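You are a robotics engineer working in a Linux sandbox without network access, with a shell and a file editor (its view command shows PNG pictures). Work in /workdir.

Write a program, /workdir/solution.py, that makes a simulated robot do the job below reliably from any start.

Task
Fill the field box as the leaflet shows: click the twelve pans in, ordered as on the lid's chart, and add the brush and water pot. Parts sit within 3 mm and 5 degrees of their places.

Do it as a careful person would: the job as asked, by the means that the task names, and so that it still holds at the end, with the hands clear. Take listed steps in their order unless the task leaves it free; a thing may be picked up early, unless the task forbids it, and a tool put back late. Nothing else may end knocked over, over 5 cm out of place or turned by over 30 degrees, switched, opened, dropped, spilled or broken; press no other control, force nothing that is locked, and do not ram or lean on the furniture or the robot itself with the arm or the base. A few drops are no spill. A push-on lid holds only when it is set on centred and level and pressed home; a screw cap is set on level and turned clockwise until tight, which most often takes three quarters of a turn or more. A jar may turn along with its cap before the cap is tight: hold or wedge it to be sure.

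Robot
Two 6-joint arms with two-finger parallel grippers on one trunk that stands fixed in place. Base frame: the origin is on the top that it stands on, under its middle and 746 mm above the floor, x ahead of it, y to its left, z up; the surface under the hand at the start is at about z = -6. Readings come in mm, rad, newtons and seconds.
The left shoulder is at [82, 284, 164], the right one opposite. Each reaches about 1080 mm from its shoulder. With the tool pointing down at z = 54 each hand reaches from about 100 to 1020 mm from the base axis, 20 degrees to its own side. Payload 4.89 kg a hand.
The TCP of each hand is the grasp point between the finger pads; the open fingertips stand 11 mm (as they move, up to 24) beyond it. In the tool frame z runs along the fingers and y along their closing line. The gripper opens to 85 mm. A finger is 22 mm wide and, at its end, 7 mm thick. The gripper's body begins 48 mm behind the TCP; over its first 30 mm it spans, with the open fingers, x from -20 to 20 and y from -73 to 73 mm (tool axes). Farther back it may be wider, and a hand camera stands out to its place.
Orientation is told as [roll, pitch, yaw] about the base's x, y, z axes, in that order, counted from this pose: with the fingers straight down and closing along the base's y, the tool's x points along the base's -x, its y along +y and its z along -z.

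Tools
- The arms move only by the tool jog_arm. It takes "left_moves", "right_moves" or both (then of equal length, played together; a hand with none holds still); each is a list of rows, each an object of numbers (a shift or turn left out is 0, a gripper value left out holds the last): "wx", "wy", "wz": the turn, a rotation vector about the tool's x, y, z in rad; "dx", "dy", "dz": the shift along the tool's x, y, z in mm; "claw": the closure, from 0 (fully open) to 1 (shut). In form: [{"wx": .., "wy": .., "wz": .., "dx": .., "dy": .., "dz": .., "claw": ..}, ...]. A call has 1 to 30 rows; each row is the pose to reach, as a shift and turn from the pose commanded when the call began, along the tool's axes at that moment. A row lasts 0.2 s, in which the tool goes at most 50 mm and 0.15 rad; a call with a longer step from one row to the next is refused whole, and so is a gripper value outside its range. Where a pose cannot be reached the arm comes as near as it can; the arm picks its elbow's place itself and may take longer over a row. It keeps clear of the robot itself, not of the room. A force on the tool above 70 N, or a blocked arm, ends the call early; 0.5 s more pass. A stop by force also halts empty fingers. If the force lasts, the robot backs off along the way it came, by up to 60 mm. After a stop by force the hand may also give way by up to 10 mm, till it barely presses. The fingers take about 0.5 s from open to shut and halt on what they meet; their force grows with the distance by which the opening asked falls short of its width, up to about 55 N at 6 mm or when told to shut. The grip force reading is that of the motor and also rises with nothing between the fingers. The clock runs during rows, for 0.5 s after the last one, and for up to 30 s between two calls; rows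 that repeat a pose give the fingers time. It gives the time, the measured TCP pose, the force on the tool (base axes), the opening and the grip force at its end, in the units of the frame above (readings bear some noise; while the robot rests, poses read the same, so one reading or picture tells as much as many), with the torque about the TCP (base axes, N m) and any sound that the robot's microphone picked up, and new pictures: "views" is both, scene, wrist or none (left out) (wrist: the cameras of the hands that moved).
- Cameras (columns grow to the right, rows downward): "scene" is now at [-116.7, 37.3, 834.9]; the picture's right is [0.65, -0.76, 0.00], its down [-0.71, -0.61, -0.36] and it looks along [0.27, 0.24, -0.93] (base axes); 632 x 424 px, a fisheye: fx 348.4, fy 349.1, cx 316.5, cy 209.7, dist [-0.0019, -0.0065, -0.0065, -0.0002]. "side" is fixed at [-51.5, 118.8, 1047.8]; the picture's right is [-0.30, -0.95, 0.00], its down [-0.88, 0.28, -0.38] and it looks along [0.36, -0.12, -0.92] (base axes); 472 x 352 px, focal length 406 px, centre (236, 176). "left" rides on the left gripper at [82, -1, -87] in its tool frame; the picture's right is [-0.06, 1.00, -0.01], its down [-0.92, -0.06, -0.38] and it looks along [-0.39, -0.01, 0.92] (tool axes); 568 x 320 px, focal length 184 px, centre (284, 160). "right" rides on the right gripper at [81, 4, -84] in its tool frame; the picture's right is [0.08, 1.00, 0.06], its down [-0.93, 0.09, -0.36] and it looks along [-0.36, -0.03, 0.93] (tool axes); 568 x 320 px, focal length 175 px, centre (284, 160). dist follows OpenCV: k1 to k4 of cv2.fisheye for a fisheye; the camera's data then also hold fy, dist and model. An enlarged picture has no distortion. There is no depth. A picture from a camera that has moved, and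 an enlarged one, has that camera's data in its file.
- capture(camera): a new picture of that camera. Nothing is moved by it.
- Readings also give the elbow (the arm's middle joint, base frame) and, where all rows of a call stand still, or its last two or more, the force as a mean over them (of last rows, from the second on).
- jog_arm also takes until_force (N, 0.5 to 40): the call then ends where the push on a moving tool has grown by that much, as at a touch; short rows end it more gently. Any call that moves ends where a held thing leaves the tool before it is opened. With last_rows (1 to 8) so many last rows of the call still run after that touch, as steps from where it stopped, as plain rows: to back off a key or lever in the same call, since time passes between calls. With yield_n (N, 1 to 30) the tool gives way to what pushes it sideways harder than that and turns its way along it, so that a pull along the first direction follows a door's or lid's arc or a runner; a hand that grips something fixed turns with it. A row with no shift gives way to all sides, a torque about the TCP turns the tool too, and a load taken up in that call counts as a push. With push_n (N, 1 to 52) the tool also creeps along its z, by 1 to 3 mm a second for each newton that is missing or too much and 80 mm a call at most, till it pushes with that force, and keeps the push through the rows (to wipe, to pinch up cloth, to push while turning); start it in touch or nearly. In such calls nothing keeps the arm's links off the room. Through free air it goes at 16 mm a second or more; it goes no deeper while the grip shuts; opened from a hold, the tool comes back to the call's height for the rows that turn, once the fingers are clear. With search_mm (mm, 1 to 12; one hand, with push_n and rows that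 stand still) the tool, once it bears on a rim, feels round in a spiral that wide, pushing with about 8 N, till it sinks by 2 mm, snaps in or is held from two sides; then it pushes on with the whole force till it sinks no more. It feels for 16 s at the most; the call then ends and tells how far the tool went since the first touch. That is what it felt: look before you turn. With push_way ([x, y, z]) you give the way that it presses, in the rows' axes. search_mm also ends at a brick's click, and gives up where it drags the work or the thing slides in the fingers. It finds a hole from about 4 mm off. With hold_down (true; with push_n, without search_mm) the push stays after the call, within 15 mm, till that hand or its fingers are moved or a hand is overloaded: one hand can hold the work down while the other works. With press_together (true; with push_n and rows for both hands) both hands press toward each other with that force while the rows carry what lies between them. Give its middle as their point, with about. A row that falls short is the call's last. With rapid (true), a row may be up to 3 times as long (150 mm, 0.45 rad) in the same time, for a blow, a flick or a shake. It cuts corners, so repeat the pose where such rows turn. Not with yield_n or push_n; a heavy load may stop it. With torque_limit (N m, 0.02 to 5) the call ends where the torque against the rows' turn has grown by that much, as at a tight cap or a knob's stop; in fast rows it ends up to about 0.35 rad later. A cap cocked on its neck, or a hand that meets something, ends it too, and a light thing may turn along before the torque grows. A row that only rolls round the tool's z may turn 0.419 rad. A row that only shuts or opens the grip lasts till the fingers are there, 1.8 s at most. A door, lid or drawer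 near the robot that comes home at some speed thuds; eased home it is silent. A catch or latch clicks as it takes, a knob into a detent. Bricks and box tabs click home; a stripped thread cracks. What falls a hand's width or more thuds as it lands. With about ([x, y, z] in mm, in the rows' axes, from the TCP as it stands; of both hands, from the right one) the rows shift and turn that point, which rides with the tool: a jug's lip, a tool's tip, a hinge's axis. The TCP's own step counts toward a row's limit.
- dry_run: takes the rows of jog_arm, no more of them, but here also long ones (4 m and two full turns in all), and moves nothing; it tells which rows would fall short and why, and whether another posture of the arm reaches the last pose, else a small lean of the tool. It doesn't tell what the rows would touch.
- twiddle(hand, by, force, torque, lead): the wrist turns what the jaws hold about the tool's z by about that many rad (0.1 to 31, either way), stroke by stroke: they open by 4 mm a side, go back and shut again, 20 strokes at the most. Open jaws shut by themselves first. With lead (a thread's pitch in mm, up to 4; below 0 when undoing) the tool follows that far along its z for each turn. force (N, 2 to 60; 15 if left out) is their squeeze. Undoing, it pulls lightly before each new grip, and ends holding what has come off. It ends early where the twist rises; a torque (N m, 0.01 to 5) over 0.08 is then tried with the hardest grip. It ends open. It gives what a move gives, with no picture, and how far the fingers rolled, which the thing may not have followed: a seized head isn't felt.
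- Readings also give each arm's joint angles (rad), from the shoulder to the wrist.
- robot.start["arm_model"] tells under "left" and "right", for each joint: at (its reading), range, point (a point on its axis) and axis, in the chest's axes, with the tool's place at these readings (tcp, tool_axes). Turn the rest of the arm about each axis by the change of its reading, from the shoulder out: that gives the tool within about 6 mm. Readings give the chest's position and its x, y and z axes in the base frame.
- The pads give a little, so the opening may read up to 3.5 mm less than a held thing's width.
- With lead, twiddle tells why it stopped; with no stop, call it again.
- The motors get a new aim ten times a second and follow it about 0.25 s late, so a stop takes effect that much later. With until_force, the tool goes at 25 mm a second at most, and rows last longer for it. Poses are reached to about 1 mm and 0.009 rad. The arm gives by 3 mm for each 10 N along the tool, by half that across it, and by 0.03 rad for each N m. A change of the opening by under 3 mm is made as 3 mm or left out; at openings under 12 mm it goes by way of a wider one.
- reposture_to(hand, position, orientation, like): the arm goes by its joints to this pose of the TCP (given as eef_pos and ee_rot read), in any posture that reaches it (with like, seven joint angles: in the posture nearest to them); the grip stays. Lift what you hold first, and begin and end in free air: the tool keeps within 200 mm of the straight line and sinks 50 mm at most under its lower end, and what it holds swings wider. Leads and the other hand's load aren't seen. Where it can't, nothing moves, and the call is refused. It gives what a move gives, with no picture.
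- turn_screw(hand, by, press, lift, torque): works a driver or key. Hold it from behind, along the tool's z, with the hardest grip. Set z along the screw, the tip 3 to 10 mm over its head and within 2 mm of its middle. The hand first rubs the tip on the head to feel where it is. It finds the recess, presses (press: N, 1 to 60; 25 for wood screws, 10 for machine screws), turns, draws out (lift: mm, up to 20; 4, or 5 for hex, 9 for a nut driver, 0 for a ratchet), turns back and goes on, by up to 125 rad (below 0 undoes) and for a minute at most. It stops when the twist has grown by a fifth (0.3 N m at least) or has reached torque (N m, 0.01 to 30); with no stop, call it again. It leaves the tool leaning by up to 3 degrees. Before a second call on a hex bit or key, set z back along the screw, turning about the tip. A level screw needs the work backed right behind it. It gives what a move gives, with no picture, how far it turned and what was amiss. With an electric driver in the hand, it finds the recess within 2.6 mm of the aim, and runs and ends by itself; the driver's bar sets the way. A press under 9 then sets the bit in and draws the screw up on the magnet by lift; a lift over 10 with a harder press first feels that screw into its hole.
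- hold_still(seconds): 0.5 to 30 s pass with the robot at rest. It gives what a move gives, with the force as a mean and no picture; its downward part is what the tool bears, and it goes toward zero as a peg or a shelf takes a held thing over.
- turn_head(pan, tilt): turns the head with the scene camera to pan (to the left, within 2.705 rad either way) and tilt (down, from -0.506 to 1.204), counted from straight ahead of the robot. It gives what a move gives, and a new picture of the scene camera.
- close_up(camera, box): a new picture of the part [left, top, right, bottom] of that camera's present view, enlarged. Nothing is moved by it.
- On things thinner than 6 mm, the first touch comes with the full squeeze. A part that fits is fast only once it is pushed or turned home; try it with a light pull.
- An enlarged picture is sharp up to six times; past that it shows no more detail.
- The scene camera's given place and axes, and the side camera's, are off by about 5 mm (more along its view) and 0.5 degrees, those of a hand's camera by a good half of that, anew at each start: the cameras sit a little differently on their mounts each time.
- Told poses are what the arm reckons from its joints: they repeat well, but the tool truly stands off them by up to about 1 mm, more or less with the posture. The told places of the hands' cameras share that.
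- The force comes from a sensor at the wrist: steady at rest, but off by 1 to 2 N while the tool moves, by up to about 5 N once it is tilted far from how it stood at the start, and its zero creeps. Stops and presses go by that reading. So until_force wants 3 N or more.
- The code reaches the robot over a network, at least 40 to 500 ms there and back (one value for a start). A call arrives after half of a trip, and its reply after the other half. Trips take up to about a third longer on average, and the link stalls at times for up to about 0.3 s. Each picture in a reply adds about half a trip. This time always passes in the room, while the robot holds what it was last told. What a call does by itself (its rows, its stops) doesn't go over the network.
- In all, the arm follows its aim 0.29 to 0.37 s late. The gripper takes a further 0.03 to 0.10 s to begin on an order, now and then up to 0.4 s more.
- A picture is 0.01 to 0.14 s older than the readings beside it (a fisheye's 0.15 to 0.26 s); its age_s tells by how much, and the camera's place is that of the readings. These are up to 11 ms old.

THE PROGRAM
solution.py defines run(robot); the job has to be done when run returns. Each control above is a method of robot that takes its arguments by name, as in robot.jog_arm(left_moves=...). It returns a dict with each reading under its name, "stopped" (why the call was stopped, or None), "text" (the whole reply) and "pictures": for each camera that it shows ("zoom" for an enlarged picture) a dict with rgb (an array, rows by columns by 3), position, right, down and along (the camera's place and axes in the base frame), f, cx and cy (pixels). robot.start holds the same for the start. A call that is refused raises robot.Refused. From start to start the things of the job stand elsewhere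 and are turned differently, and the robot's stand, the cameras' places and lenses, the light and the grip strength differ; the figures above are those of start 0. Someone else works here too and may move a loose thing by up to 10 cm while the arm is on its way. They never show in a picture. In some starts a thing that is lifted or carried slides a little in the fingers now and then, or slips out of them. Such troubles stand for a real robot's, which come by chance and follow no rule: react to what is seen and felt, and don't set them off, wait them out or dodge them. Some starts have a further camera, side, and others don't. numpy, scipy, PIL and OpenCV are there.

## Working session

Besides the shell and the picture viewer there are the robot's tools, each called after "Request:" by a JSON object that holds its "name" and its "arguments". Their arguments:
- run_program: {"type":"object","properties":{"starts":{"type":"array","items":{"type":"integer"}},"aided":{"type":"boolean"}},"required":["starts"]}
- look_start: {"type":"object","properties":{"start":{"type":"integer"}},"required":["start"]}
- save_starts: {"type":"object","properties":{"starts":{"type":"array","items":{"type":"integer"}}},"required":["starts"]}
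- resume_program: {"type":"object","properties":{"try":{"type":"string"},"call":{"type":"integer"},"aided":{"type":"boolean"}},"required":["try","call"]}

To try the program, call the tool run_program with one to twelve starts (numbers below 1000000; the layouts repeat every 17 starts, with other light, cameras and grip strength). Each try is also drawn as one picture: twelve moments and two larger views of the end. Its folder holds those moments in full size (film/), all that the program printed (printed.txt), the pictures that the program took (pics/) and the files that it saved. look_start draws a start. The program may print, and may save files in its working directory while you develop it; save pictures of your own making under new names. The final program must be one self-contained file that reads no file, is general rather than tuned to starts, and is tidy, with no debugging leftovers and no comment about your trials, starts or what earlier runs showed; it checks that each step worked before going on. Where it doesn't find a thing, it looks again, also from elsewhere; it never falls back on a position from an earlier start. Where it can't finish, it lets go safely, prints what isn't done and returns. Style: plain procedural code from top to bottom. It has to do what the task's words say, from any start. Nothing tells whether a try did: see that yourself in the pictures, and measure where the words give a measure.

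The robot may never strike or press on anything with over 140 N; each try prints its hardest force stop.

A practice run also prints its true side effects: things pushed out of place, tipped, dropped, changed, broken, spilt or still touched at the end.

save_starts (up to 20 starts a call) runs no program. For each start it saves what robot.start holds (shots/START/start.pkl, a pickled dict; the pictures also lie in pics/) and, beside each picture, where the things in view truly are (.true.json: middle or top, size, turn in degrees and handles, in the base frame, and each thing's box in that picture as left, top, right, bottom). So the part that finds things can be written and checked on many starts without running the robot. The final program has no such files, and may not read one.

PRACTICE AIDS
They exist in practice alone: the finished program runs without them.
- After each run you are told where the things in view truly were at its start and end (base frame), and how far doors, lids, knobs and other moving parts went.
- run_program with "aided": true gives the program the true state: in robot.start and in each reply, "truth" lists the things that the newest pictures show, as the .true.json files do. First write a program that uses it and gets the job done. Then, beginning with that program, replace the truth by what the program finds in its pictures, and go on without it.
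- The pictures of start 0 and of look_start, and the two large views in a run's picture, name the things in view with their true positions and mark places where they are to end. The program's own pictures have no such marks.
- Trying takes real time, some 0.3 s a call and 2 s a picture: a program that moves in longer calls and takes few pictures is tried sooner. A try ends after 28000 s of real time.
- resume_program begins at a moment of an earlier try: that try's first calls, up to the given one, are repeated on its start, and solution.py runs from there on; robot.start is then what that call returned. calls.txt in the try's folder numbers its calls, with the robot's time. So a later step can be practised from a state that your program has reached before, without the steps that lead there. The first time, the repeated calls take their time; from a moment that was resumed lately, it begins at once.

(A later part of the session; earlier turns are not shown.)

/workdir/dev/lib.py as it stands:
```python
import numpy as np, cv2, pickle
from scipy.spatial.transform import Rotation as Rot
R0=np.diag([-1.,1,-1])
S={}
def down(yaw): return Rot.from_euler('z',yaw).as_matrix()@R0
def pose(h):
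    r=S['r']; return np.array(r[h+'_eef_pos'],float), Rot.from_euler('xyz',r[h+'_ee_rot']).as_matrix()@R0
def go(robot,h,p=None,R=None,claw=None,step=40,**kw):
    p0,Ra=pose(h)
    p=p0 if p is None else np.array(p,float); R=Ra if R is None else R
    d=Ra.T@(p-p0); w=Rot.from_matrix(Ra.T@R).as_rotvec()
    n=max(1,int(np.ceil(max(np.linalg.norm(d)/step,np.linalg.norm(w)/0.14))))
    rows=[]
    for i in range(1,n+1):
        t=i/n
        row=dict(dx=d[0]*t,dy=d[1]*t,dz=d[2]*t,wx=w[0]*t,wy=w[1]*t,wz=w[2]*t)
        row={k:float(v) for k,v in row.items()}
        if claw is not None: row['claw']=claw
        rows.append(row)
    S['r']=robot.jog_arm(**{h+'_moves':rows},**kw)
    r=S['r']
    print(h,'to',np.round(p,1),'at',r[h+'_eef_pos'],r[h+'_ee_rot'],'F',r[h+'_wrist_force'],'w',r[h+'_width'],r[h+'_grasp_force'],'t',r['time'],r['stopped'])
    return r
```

View /workdir/dev/a.png

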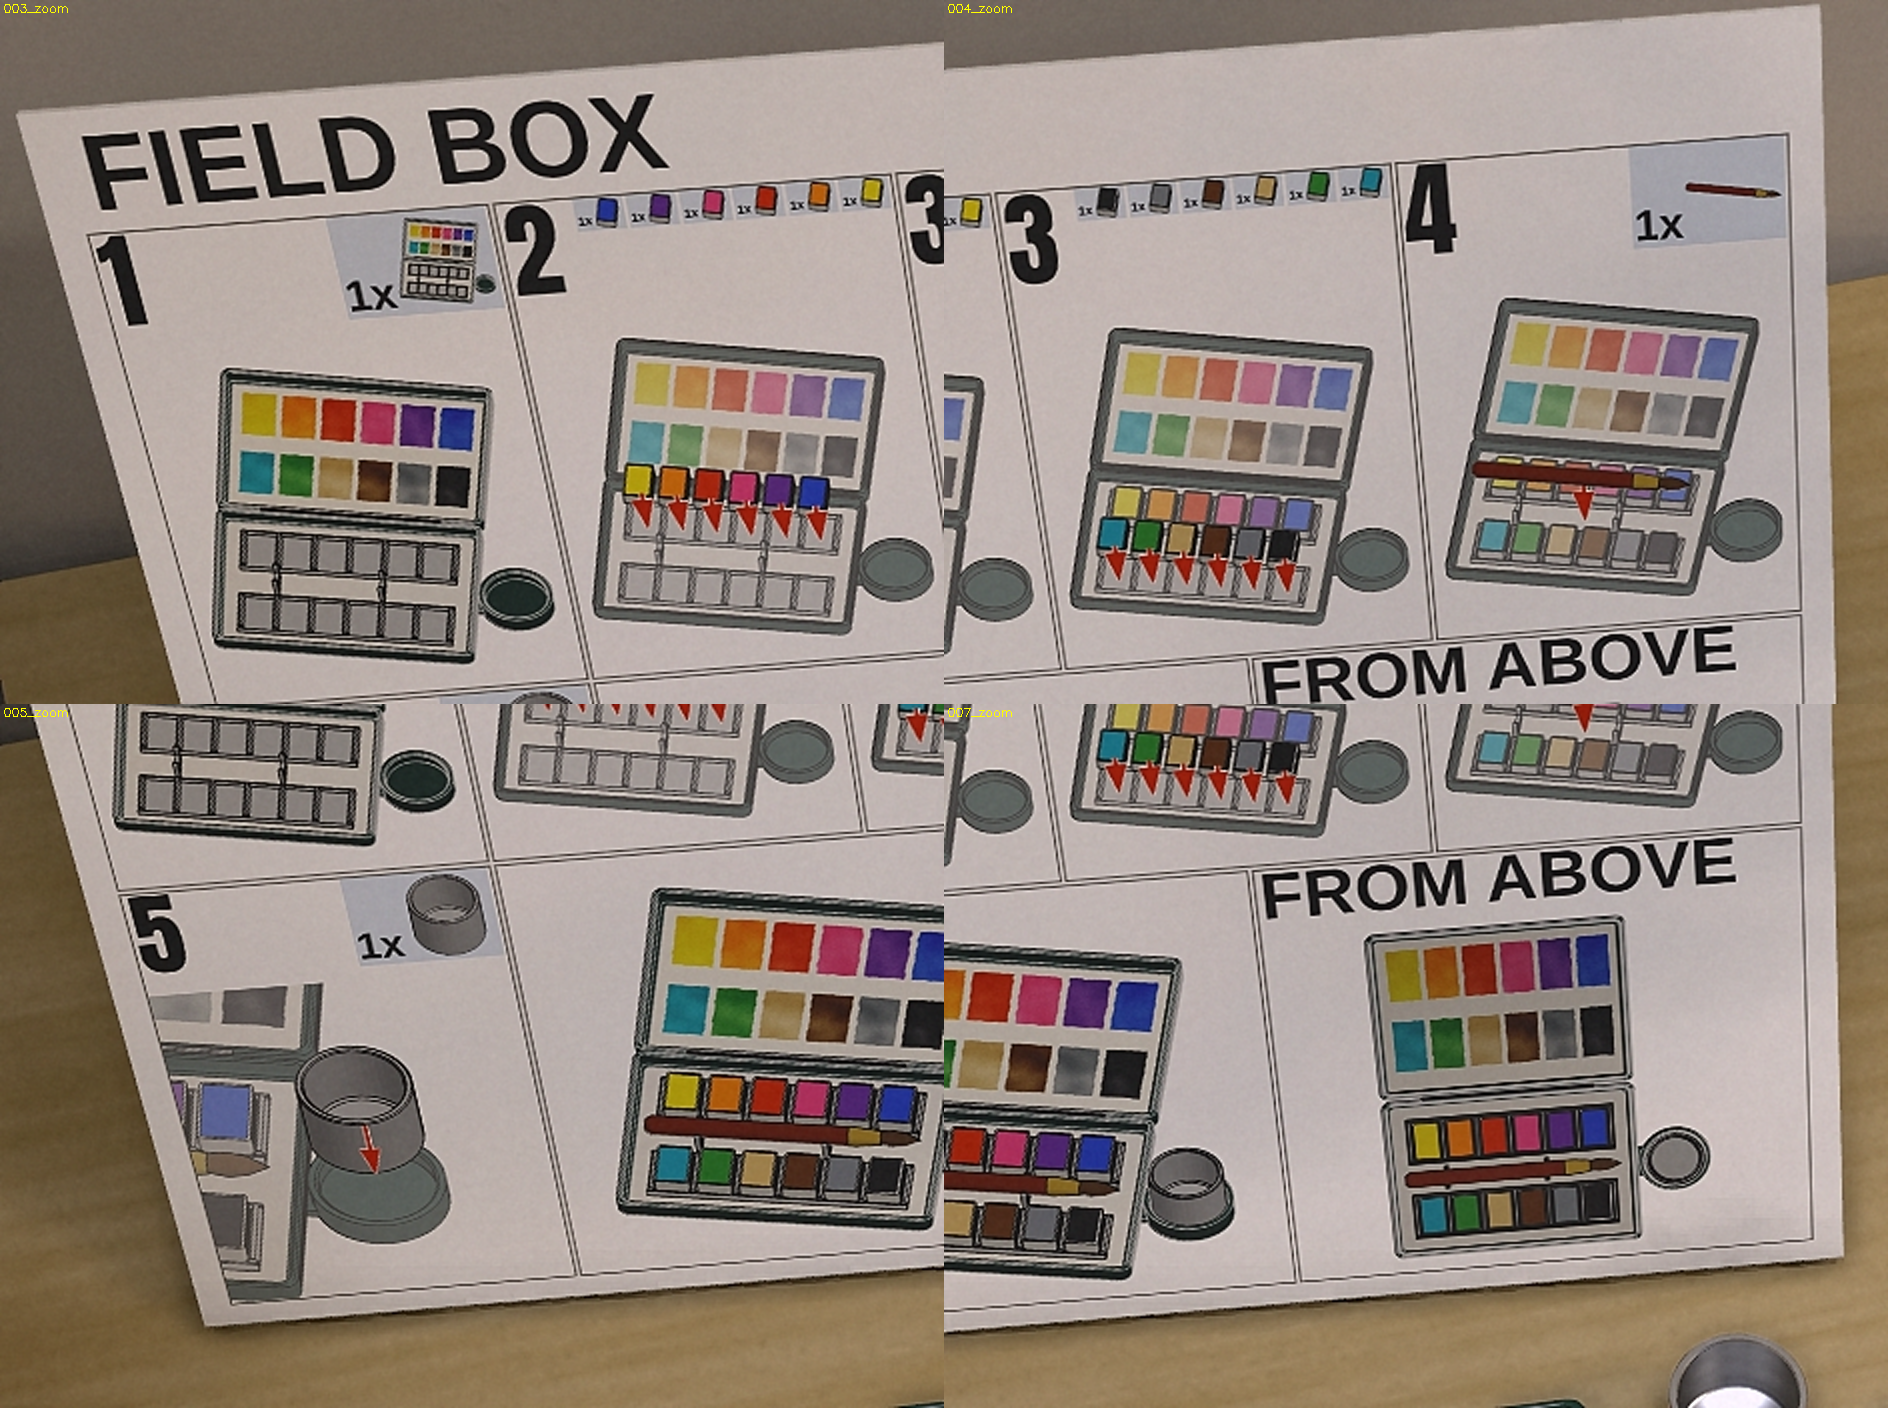

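View /workdir/dev/b.png

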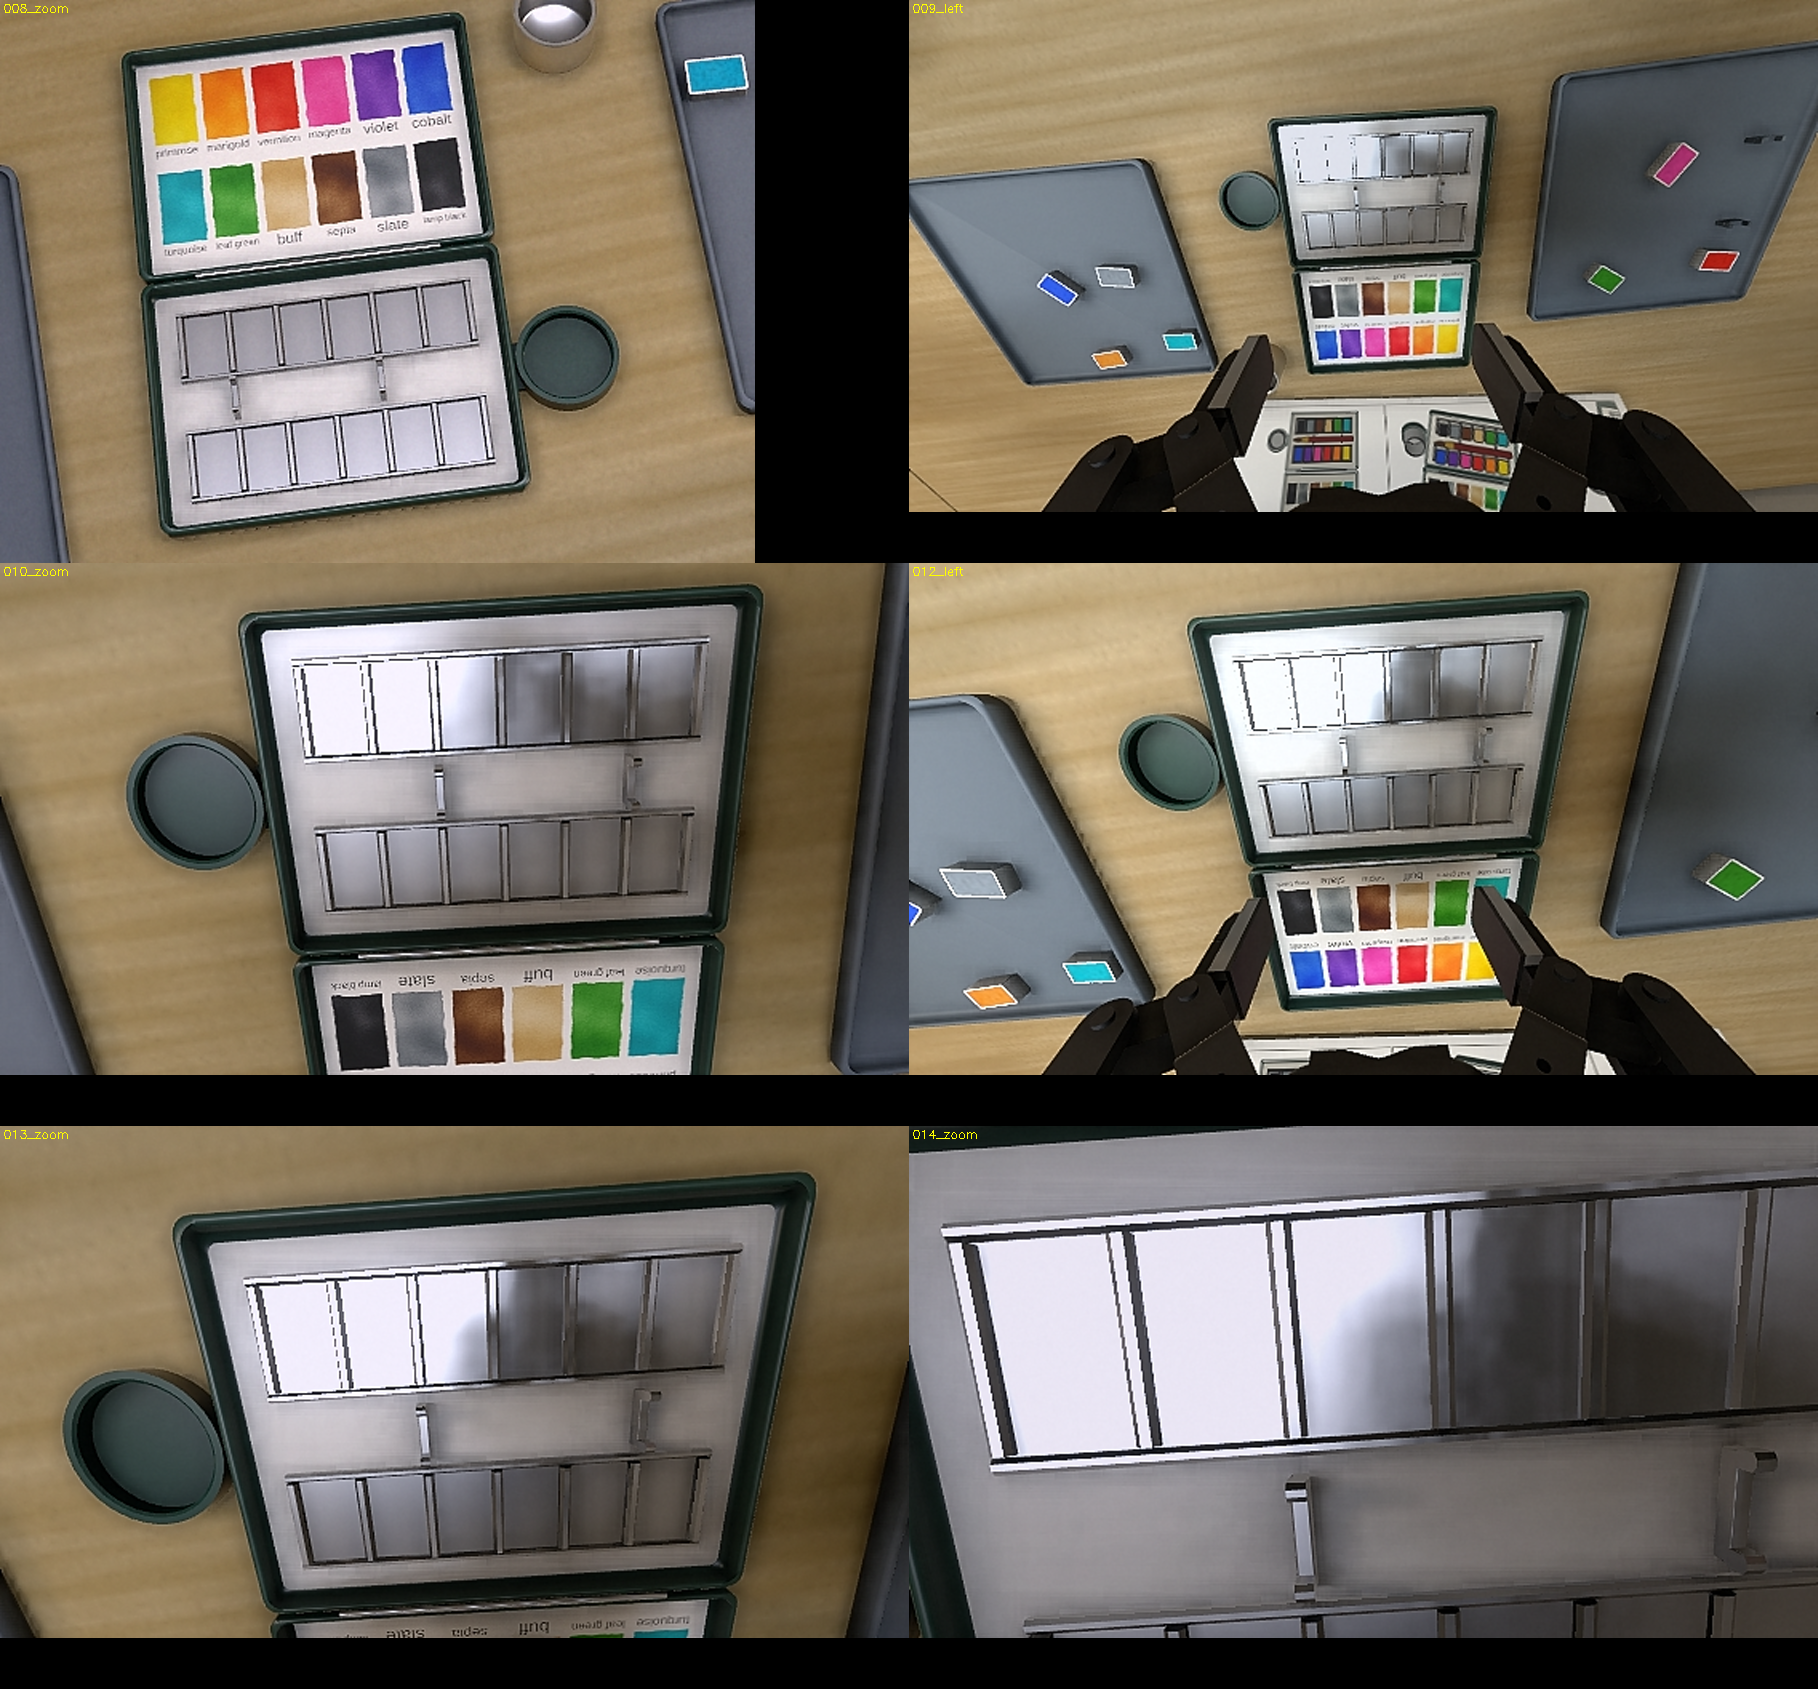

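Request:
{"name": "save_starts", "arguments": {"starts": [17,34,51,68,18,35,52,19,36,20,37,21,22,23,24,25,1000,20001,300002,999999]}}

```text
shots/17: start.pkl, pics/000_scene.true.json, pics/000_right.true.json, pics/000_left.true.json, pics/000_side.true.json
shots/34: start.pkl, pics/000_scene.true.json, pics/000_right.true.json, pics/000_left.true.json, pics/000_side.true.json
shots/51: start.pkl, pics/000_scene.true.json, pics/000_right.true.json, pics/000_left.true.json, pics/000_side.true.json
shots/68: start.pkl, pics/000_scene.true.json, pics/000_right.true.json, pics/000_left.true.json, pics/000_side.true.json
shots/18: start.pkl, pics/000_scene.true.json, pics/000_right.true.json, pics/000_left.true.json, pics/000_side.true.json
shots/35: start.pkl, pics/000_scene.true.json, pics/000_right.true.json, pics/000_left.true.json, pics/000_side.true.json
shots/52: start.pkl, pics/000_scene.true.json, pics/000_right.true.json, pics/000_left.true.json, pics/000_side.true.json
shots/19: start.pkl, pics/000_scene.true.json, pics/000_right.true.json, pics/000_left.true.json, pics/000_side.true.json
shots/36: start.pkl, pics/000_scene.true.json, pics/000_right.true.json, pics/000_left.true.json, pics/000_side.true.json
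shots/20: start.pkl, pics/000_scene.true.json, pics/000_right.true.json, pics/000_left.true.json, pics/000_side.true.json
shots/37: start.pkl, pics/000_scene.true.json, pics/000_right.true.json, pics/000_left.true.json, pics/000_side.true.json
shots/21: start.pkl, pics/000_scene.true.json, pics/000_right.true.json, pics/000_left.true.json, pics/000_side.true.json
shots/22: start.pkl, pics/000_scene.true.json, pics/000_right.true.json, pics/000_left.true.json, pics/000_side.true.json
shots/23: start.pkl, pics/000_scene.true.json, pics/000_right.true.json, pics/000_left.true.json, pics/000_side.true.json
shots/24: start.pkl, pics/000_scene.true.json, pics/000_right.true.json, pics/000_left.true.json, pics/000_side.true.json
shots/25: start.pkl, pics/000_scene.true.json, pics/000_right.true.json, pics/000_left.true.json, pics/000_side.true.json
shots/1000: start.pkl, pics/000_scene.true.json, pics/000_right.true.json, pics/000_left.true.json, pics/000_side.true.json
shots/20001: start.pkl, pics/000_scene.true.json, pics/000_right.true.json, pics/000_left.true.json, pics/000_side.true.json
shots/300002: start.pkl, pics/000_scene.true.json, pics/000_right.true.json, pics/000_left.true.json, pics/000_side.true.json
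shots/999999: start.pkl, pics/000_scene.true.json, pics/000_right.true.json, pics/000_left.true.json, pics/000_side.true.json
```

```bash
cd /workdir && cat > dev/summ2.py <<'E'
import pickle,json,glob,numpy as np,sys
for s in sys.argv[1:]:
    d=pickle.load(open(f'shots/{s}/start.pkl','rb'))
    th={}
    for f in glob.glob(f'shots/{s}/pics/*.true.json'):
        for t in json.load(open(f))['things']: th[t['name']]=t
    print('==',s,int(s)%17,list(d['pictures']),d['left_eef_pos'],d['right_eef_pos'],th['field box']['size'])
    print('   ',' '.join(f"{n.split()[0][:4] if 'pan' in n else n.split()[-1]}{[int(v) for v in t['centre']]}/{int(t['yaw'])}/{t['tilt']}".replace(' ','') for n,t in sorted(th.items(),key=lambda a:('pan' in a[0],a[0])) if 'yaw' in t))
E
python3 dev/summ2.py 0 17 34 51 68 1 18 35 52 2 19 36 3 20 37 1000 20001 300002 999999
```

```text
== 0 0 ['scene', 'right', 'left', 'side'] [495.1, 355.6, 292.9] [557.6, -61.8, 240.0] [213.0, 118.0, 19.0]
    box[291,66,4]/-100/0 leaflet[621,74,127]/-102/0 pot[436,-62,10]/-48/0 brush[305,467,0]/172/0 buff[134,117,-1]/-39/0 coba[311,-204,6]/119/0 lamp[166,252,-1]/76/0 leaf[413,266,5]/-41/0 mage[323,309,5]/50/0 mari[391,-202,6]/177/0 prim[188,-319,-1]/-76/0 sepi[418,480,-1]/144/0 slat[311,-149,6]/-16/0 turq[387,-127,6]/169/0 verm[417,361,5]/164/0 viol[129,206,-1]/-83/0
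== 17 0 ['scene', 'right', 'left', 'side'] [472.2, 436.0, 304.3] [560.4, -32.8, 265.2] [213.0, 118.0, 19.0]
    box[291,66,4]/-100/0 leaflet[621,74,127]/-102/0 pot[436,-62,10]/-48/0 brush[305,467,0]/172/0 buff[134,117,-1]/-39/0 coba[311,-204,6]/119/0 lamp[166,252,-1]/76/0 leaf[413,266,5]/-41/0 mage[323,309,5]/50/0 mari[391,-202,6]/177/0 prim[188,-319,-1]/-76/0 sepi[418,480,-1]/144/0 slat[311,-149,6]/-16/0 turq[387,-127,6]/169/0 verm[417,361,5]/164/0 viol[129,206,-1]/-83/0
== 34 0 ['scene', 'right', 'left', 'side'] [521.0, 397.9, 257.9] [559.9, -34.9, 335.0] [213.0, 118.0, 19.0]
    box[291,66,4]/-100/0 leaflet[621,74,127]/-102/0 pot[436,-62,10]/-48/0 brush[305,467,0]/172/0 buff[134,117,-1]/-39/0 coba[311,-204,6]/119/0 lamp[166,252,-1]/76/0 leaf[413,266,5]/-41/0 mage[323,309,5]/50/0 mari[391,-202,6]/177/0 prim[188,-319,-1]/-76/0 sepi[418,480,-1]/144/0 slat[311,-149,6]/-16/0 turq[387,-127,6]/169/0 verm[417,361,5]/164/0 viol[129,206,-1]/-83/0
== 51 0 ['scene', 'right', 'left', 'side'] [560.7, 485.8, 337.2] [547.9, -121.7, 293.6] [213.0, 118.0, 19.0]
    box[291,66,4]/-100/0 leaflet[621,74,127]/-102/0 pot[436,-62,10]/-48/0 brush[305,467,0]/172/0 buff[134,117,-1]/-39/0 coba[311,-204,6]/119/0 lamp[166,252,-1]/76/0 leaf[413,266,5]/-41/0 mage[323,309,5]/50/0 mari[391,-202,6]/177/0 prim[188,-319,-1]/-76/0 sepi[418,480,-1]/144/0 slat[311,-149,6]/-16/0 turq[387,-127,6]/169/0 verm[417,361,5]/164/0 viol[129,206,-1]/-83/0
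== 68 0 ['scene', 'right', 'left', 'side'] [515.3, 453.8, 313.0] [558.4, -53.0, 231.0] [213.0, 118.0, 19.0]
    box[291,66,4]/-100/0 leaflet[621,74,127]/-102/0 pot[436,-62,10]/-48/0 brush[305,467,0]/172/0 buff[134,117,-1]/-39/0 coba[311,-204,6]/119/0 lamp[166,252,-1]/76/0 leaf[413,266,5]/-41/0 mage[323,309,5]/50/0 mari[391,-202,6]/177/0 prim[188,-319,-1]/-76/0 sepi[418,480,-1]/144/0 slat[311,-149,6]/-16/0 turq[387,-127,6]/169/0 verm[417,361,5]/164/0 viol[129,206,-1]/-83/0
== 1 1 ['scene', 'right', 'left', 'side'] [561.1, -3.0, 337.4] [405.1, -482.5, 252.2] [224.0, 124.0, 20.0]
    box[317,-16,7]/-84/0 leaflet[615,15,129]/-88/0 pot[328,-352,20]/167/0 brush[368,254,13]/29/124 buff[468,-214,2]/146/0 coba[353,184,8]/171/0 lamp[459,168,2]/22/0 leaf[297,248,8]/94/0 mage[364,-310,8]/151/0 mari[289,-254,8]/100/0 prim[167,-103,2]/154/0 sepi[350,-246,8]/21/0 slat[207,188,8]/5/0 turq[104,-62,2]/-45/0 verm[301,-303,8]/-54/0 viol[230,364,2]/-106/0
== 18 1 ['scene', 'right', 'left', 'side'] [472.0, -51.2, 285.1] [427.8, -496.3, 264.9] [224.0, 124.0, 20.0]
    box[317,-16,7]/-84/0 leaflet[615,15,129]/-88/0 pot[328,-352,20]/167/0 brush[375,243,13]/30/4 buff[468,-214,2]/146/0 coba[353,184,8]/171/0 lamp[459,168,2]/22/0 leaf[297,248,8]/94/0 mage[364,-310,8]/151/0 mari[289,-254,8]/100/0 prim[167,-103,2]/154/0 sepi[350,-246,8]/21/0 slat[207,188,8]/5/0 turq[104,-62,2]/-45/0 verm[301,-303,8]/-54/0 viol[230,364,2]/-106/0
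== 35 1 ['scene', 'right', 'left', 'side'] [474.8, -14.7, 232.9] [519.6, -507.9, 270.3] [224.0, 124.0, 20.0]
    box[317,-16,7]/-84/0 leaflet[615,15,129]/-88/0 pot[328,-352,20]/167/0 brush[375,243,13]/30/4 buff[468,-214,2]/146/0 coba[353,184,8]/171/0 lamp[459,168,2]/22/0 leaf[297,248,8]/94/0 mage[364,-310,8]/151/0 mari[289,-254,8]/100/0 prim[167,-103,2]/154/0 sepi[350,-246,8]/21/0 slat[207,188,8]/5/0 turq[104,-62,2]/-45/0 verm[301,-303,8]/-54/0 viol[230,364,2]/-106/0
== 52 1 ['scene', 'right', 'left', 'side'] [474.8, -20.7, 245.5] [445.0, -450.4, 282.7] [224.0, 124.0, 20.0]
    box[317,-16,7]/-84/0 leaflet[615,15,129]/-88/0 pot[328,-352,20]/167/0 brush[375,243,13]/30/4 buff[468,-214,2]/146/0 coba[353,184,8]/171/0 lamp[459,168,2]/22/0 leaf[297,248,8]/94/0 mage[364,-310,8]/151/0 mari[289,-254,8]/100/0 prim[167,-103,2]/154/0 sepi[350,-246,8]/21/0 slat[207,188,8]/5/0 turq[104,-62,2]/-45/0 verm[301,-303,8]/-54/0 viol[230,364,2]/-106/0
== 2 2 ['scene', 'right', 'left', 'side'] [539.4, 156.9, 242.0] [524.4, -327.3, 235.0] [216.0, 120.0, 19.0]
    box[299,-109,5]/-90/0 leaflet[623,-77,128]/-85/0 pot[71,-109,12]/-59/0 brush[331,266,14]/145/15 buff[327,-355,7]/3/0 coba[226,-433,7]/-8/0 lamp[160,80,1]/-119/0 leaf[388,102,6]/-37/0 mage[303,-267,7]/42/0 mari[372,165,6]/79/0 prim[471,-218,1]/-1/0 sepi[470,51,1]/74/0 slat[367,-334,7]/38/0 turq[331,308,1]/-63/0 verm[355,-292,7]/12/0 viol[124,-48,1]/-88/0
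== 19 2 ['scene', 'right', 'left', 'side'] [526.2, 194.5, 309.8] [574.1, -283.7, 333.8] [216.0, 120.0, 19.0]
    box[299,-109,5]/-90/0 leaflet[623,-77,128]/-85/0 pot[71,-109,12]/-59/0 brush[327,261,13]/147/9 buff[327,-355,7]/3/0 coba[226,-433,7]/-8/0 lamp[160,80,1]/-119/0 leaf[388,102,6]/-37/0 mage[303,-267,7]/42/0 mari[372,165,6]/79/0 prim[471,-218,1]/-1/0 sepi[470,51,1]/74/0 slat[367,-334,7]/38/0 turq[331,308,1]/-63/0 verm[355,-292,7]/12/0 viol[124,-48,1]/-88/0
== 36 2 ['scene', 'right', 'left', 'side'] [590.9, 214.4, 240.8] [570.0, -370.8, 256.9] [216.0, 120.0, 19.0]
    box[299,-109,5]/-90/0 leaflet[623,-77,128]/-85/0 pot[71,-109,12]/-59/0 brush[327,261,13]/147/53 buff[327,-355,7]/3/0 coba[226,-433,7]/-8/0 lamp[160,80,1]/-119/0 leaf[388,102,6]/-37/0 mage[303,-267,7]/42/0 mari[372,165,6]/79/0 prim[471,-218,1]/-1/0 sepi[470,51,1]/74/0 slat[367,-334,7]/38/0 turq[331,308,1]/-63/0 verm[355,-292,7]/12/0 viol[124,-48,1]/-88/0
== 3 3 ['scene', 'right', 'left', 'side'] [464.4, 458.8, 320.4] [473.6, 21.1, 312.7] [237.0, 132.0, 21.0]
    box[220,65,6]/-97/0 leaflet[552,34,128]/-101/0 pot[147,-198,20]/-97/0 brush[156,273,16]/-23/0 buff[375,-137,1]/-43/0 coba[220,-101,7]/4/0 lamp[260,470,1]/-124/0 leaf[296,-180,7]/164/0 mage[278,278,8]/56/0 mari[235,-171,7]/21/0 prim[375,-79,1]/7/0 sepi[431,234,1]/-39/0 slat[339,286,8]/-65/0 turq[45,98,1]/91/0 verm[299,-98,7]/98/0 viol[334,246,8]/-104/0
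== 20 3 ['scene', 'right', 'left', 'side'] [510.1, 525.4, 236.8] [473.7, 33.4, 236.7] [237.0, 132.0, 21.0]
    box[220,65,6]/-97/0 leaflet[552,34,128]/-101/0 pot[147,-198,20]/-97/0 brush[156,273,16]/-23/0 buff[375,-137,1]/-43/0 coba[220,-101,7]/4/0 leaf[296,-180,7]/164/0 mage[278,278,8]/56/0 mari[235,-171,7]/21/0 prim[375,-79,1]/7/0 sepi[431,234,1]/-39/0 slat[339,286,8]/-65/0 turq[45,98,1]/91/0 verm[299,-98,7]/98/0 viol[334,246,8]/-104/0
== 37 3 ['scene', 'right', 'left', 'side'] [593.3, 520.7, 271.6] [560.0, -32.4, 337.2] [237.0, 132.0, 21.0]
    box[220,65,6]/-97/0 leaflet[552,34,128]/-101/0 pot[147,-198,20]/-97/0 brush[156,273,16]/-23/0 buff[375,-137,1]/-43/0 coba[220,-101,7]/4/0 leaf[296,-180,7]/164/0 mage[278,278,8]/56/0 mari[235,-171,7]/21/0 prim[375,-79,1]/7/0 sepi[431,234,1]/-39/0 slat[339,286,8]/-65/0 turq[45,98,1]/91/0 verm[299,-98,7]/98/0 viol[334,246,8]/-104/0
== 1000 14 ['scene', 'right', 'left', 'side'] [386.0, -42.2, 301.6] [423.1, -448.4, 336.9] [240.0, 133.0, 21.0]
    box[298,-99,7]/-90/0 pot[55,-163,15]/-177/0 brush[180,263,17]/147/0 buff[478,-283,2]/35/0 coba[316,132,9]/15/0 lamp[473,126,2]/67/0 leaf[331,-367,8]/104/0 mage[398,-342,8]/-18/0 mari[361,129,9]/93/0 prim[464,-411,2]/41/0 sepi[148,66,2]/-106/0 slat[323,-291,8]/-112/0 turq[388,-301,8]/88/0 verm[344,264,9]/-105/0 viol[394,322,2]/-21/0
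== 20001 9 ['scene', 'right', 'left', 'side'] [541.0, 148.4, 295.9] [642.5, -446.3, 315.7] [213.0, 118.0, 19.0]
    box[286,-93,3]/-92/0 leaflet[608,-65,127]/-93/0 pot[62,-62,10]/83/0 brush[376,295,-1]/-37/0 buff[551,-312,-1]/-17/0 coba[315,-363,5]/87/0 lamp[131,59,-1]/20/0 leaf[353,190,4]/37/0 mage[297,-266,5]/-54/0 mari[351,-279,5]/30/0 prim[448,-242,-1]/-156/0 sepi[226,332,-1]/165/0 slat[339,-326,5]/130/0 turq[465,44,-1]/173/0 verm[380,93,4]/166/0 viol[280,210,4]/76/0
== 300002 3 ['scene', 'right', 'left', 'side'] [464.2, 450.7, 339.4] [560.4, -26.4, 268.2] [237.0, 132.0, 21.0]
    box[220,65,6]/-97/0 leaflet[552,34,128]/-101/0 pot[147,-198,20]/-97/0 brush[156,273,16]/-23/0 buff[375,-137,1]/-43/0 coba[220,-101,7]/4/0 lamp[260,470,1]/-124/0 leaf[296,-180,7]/164/0 mage[278,278,8]/56/0 mari[235,-171,7]/21/0 prim[375,-79,1]/7/0 sepi[431,234,1]/-39/0 slat[339,286,8]/-65/0 turq[45,98,1]/91/0 verm[299,-98,7]/98/0 viol[334,246,8]/-104/0
== 999999 8 ['scene', 'right', 'left', 'side'] [640.3, 95.3, 241.4] [516.2, -446.4, 299.5] [233.0, 129.0, 21.0]
    box[333,42,4]/-95/0 leaflet[657,6,126]/-93/0 pot[349,-285,17]/-123/0 brush[194,248,7]/10/7 buff[142,-8,-1]/-4/0 coba[407,235,5]/-95/0 lamp[453,470,-1]/-4/0 leaf[361,245,5]/-111/0 mage[369,-233,5]/54/0 mari[391,-175,5]/-56/0 prim[468,-181,-1]/-70/0 sepi[328,-159,5]/-120/0 slat[342,339,5]/-82/0 turq[318,-220,5]/83/0 verm[288,322,5]/-31/0
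```

```bash
cd /workdir && cat >> dev/lib.py <<'E'
def proj(pic,P):
    d=np.array(P,float)-pic['position']
    return np.stack([pic['cx']+pic['f']*(d@pic['right'])/(d@pic['along']),pic['cy']+pic['f']*(d@pic['down'])/(d@pic['along'])],-1)
def init(robot):
    S['r']=robot.start; S['n']=0
    for h in('left','right'):
        pic=robot.start['pictures'][h] if h in robot.start.get('pictures',{}) else robot.capture(camera=h)['pictures'][h]
        p,R=pose(h)
        S[h]=dict(t=R.T@(pic['position']-p),A=R.T@np.array([pic['right'],pic['down'],pic['along']]).T,f=pic['f'])
def cam(h):
    p,R=pose(h); A=R@S[h]['A']
    return dict(position=p+R@S[h]['t'],right=A[:,0],down=A[:,1],along=A[:,2],f=S[h]['f'],cx=284,cy=160)
def zoom(robot,h,P,rad,tag=''):
    c=cam(h); u=proj(c,P); r=c['f']*rad/((np.array(P)-c['position'])@c['along'])
    box=[max(0,u[0]-r),max(0,u[1]-r),min(568,u[0]+r),min(320,u[1]+r)]
    rr=robot.close_up(camera=h,box=[int(b) for b in box])
    pic=rr['pictures']['zoom']; pic['tool']=pose(h); pic['hand']=h
    pickle.dump(pic,open(f"z{S['n']:02d}{tag}.pkl",'wb')); S['n']+=1
    print('zoom',S['n']-1,np.round(box),pic['f'],pic['cx'],pic['cy'],pic['position']-c['position'],list(rr))
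    return pic
E
cat dev/lib.py > solution.py; cat >> solution.py <<'E'
def run(robot):
    init(robot)
    go(robot,'right',[420,-430,280])
    C=np.array([295.,89,0])
    go(robot,'left',[330,200,250])
    for yaw,z in((-10,120),(-10,50),(-100,80),(-170,80),(80,80)):
        R=down(np.radians(yaw))
        p=C-R[:,0]*50; p[2]=z
        go(robot,'left',p,R); S['r']=robot.hold_still(seconds=0.5)
        print(S['r']['left_eef_pos'],S['r']['left_ee_rot'])
        zoom(robot,'left',C,200)
        zoom(robot,'left',C,65)
        zoom(robot,'left',C+[5,35,0],32)
    go(robot,'left',[250,100,200],down(0)); S['r']=robot.hold_still(seconds=0.5)
    R=down(np.radians(-170))
    go(robot,'left',[150,100,200],R,views='wrist'); S['r']=robot.hold_still(seconds=0.5)
    zoom(robot,'left',[0,0,0],150)
    robot.close_up(camera='side',box=[220,240,350,352])
    robot.turn_head(pan=0,tilt=1.2)
    for tgt in([45,98,10],[59,82,10],[62,62,10],[42,159,10],[104,-62,10],[116,12,10],[188,319,10],[226,433,10]):
      for yaw in(-170,-135,-90,-45,0,45,90,135):
        p0,Ra=pose('left'); d=Ra.T@(np.array(tgt)-p0); w=-np.radians(yaw+170)
        u=Ra.T@(np.array([tgt[0],tgt[1],120])-p0)
        try:
            r=robot.dry_run(left_moves=[dict(wz=w/2),dict(wz=w),dict(dx=u[0],dy=u[1],dz=u[2],wz=w),dict(dx=d[0],dy=d[1],dz=d[2],wz=w)])
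            print(tgt,yaw,r['text'],{k:v for k,v in r.items() if k not in('text','truth')})
        except robot.Refused as e: print(tgt,yaw,'refused',e)
E
```

```text
(no output)
```

Request:
{"name": "run_program", "arguments": {"starts": [0], "aided": true}}

```text
start 0: the program ran to its end; ended at 82 s after 98 calls; force stops 0; side effects: none; picture: runs/004_start0/film.png
truly, at the start (base frame, mm): field box middle [291.0, 66.0, 4.0], turned -100.0 degrees; travel brush middle [305.0, 467.0, 0.0], turned 172.0 degrees; steel water pot middle [436.0, -62.0, 10.0], turned -48.0 degrees; primrose paint pan middle [188.0, -319.0, -1.0], turned -76.0 degrees; marigold paint pan middle [391.0, -202.0, 6.0], turned 177.0 degrees; vermilion paint pan middle [417.0, 361.0, 5.0], turned 164.0 degrees; magenta paint pan middle [323.0, 309.0, 5.0], turned 50.0 degrees; violet paint pan middle [129.0, 206.0, -1.0], turned -83.0 degrees; cobalt paint pan middle [311.0, -204.0, 6.0], turned 119.0 degrees; turquoise paint pan middle [387.0, -127.0, 6.0], turned 169.0 degrees; leaf green paint pan middle [413.0, 266.0, 5.0], turned -41.0 degrees; buff paint pan middle [134.0, 117.0, -1.0], turned -39.0 degrees; sepia paint pan middle [418.0, 480.0, -1.0], turned 144.0 degrees; slate paint pan middle [311.0, -149.0, 6.0], turned -16.0 degrees; lamp black paint pan middle [166.0, 252.0, -1.0], turned 76.0 degrees; field box leaflet middle [621.0, 74.0, 127.0], turned -102.0 degrees
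truly, at the end (base frame, mm): field box middle [291.0, 66.0, 4.0], turned -100.0 degrees; travel brush middle [305.0, 467.0, 0.0], turned 172.0 degrees; steel water pot middle [436.0, -62.0, 10.0], turned -48.0 degrees; primrose paint pan middle [188.0, -319.0, -1.0], turned -76.0 degrees; marigold paint pan middle [391.0, -202.0, 6.0], turned 177.0 degrees; vermilion paint pan middle [417.0, 361.0, 5.0], turned 164.0 degrees; magenta paint pan middle [323.0, 309.0, 5.0], turned 50.0 degrees; violet paint pan middle [129.0, 206.0, -1.0], turned -83.0 degrees; cobalt paint pan middle [311.0, -204.0, 6.0], turned 119.0 degrees; turquoise paint pan middle [387.0, -127.0, 6.0], turned 169.0 degrees; leaf green paint pan middle [413.0, 266.0, 5.0], turned -41.0 degrees; buff paint pan middle [134.0, 117.0, -1.0], turned -39.0 degrees; sepia paint pan middle [418.0, 480.0, -1.0], turned 144.0 degrees; slate paint pan middle [311.0, -149.0, 6.0], turned -16.0 degrees; lamp black paint pan middle [166.0, 252.0, -1.0], turned 76.0 degrees; field box lid middle [414.0, 69.0, -2.0], turned to 180.0 degrees (shut 0.0, open 180.0)
truly, parts that move: field box lid turns from 0 (shut) to 180 (open) degrees: 180 at the start, 180 to 180 on the way, 180 at the end
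l turned by [0.192, 0.192, 0.0] rad about the base axes) {'stopped': None, 'left hand would fall short': "row 3, 4 (row 3: the arm would meet the robot's body; short by 156.0 mm and 0.0 rad; no clear posture reaches the last pose from here; it does with the tool turned by [0.192, 0.192, 0.0] rad about the base axes)", 'pictures': {}}
[226, 433, 10] 0 left hand would fall short: row 3, 4 (row 3: the arm would meet the robot's body; short by 149.0 mm and 0.0 rad; no clear posture reaches the last pose from here; it does with the tool turned by [0.192, 0.192, 0.0] rad about the base axes) {'stopped': None, 'left hand would fall short': "row 3, 4 (row 3: the arm would meet the robot's body; short by 149.0 mm and 0.0 rad; no clear posture reaches the last pose from here; it does with the tool turned by [0.192, 0.192, 0.0] rad about the base axes)", 'pictures': {}}
[226, 433, 10] 45 left hand would fall short: row 3, 4 (row 3: the arm would meet the robot's body; short by 148.0 mm and 0.0 rad; no clear posture reaches the last pose from here; it does with the tool turned by [0.0, 0.524, 0.0] rad about the base axes) {'stopped': None, 'left hand would fall short': "row 3, 4 (row 3: the arm would meet the robot's body; short by 148.0 mm and 0.0 rad; no clear posture reaches the last pose from here; it does with the tool turned by [0.0, 0.524, 0.0] rad about the base axes)", 'pictures': {}}
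[226, 433, 10] 90 left hand would fall short: row 3, 4 (row 3: the arm would meet the robot's body; short by 185.0 mm and 0.0 rad; no clear posture reaches the last pose from here; it does with the tool turned by [-0.367, 0.367, 0.0] rad about the base axes) {'stopped': None, 'left hand would fall short': "row 3, 4 (row 3: the arm would meet the robot's body; short by 185.0 mm and 0.0 rad; no clear posture reaches the last pose from here; it does with the tool turned by [-0.367, 0.367, 0.0] rad about the base axes)", 'pictures': {}}
[226, 433, 10] 135 left hand would fall short: row 2, 3, 4 (row 2: joint 6 at its end (1 is at the shoulder); short by 2.0 mm and 0.175 rad; no clear posture reaches the last pose from here; it does with the tool turned by [0.192, 0.192, 0.0] rad about the base axes) {'stopped': None, 'left hand would fall short': 'row 2, 3, 4 (row 2: joint 6 at its end (1 is at the shoulder); short by 2.0 mm and 0.175 rad; no clear posture reaches the last pose from here; it does with the tool turned by [0.192, 0.192, 0.0] rad about the base axes)', 'pictures': {}}
```

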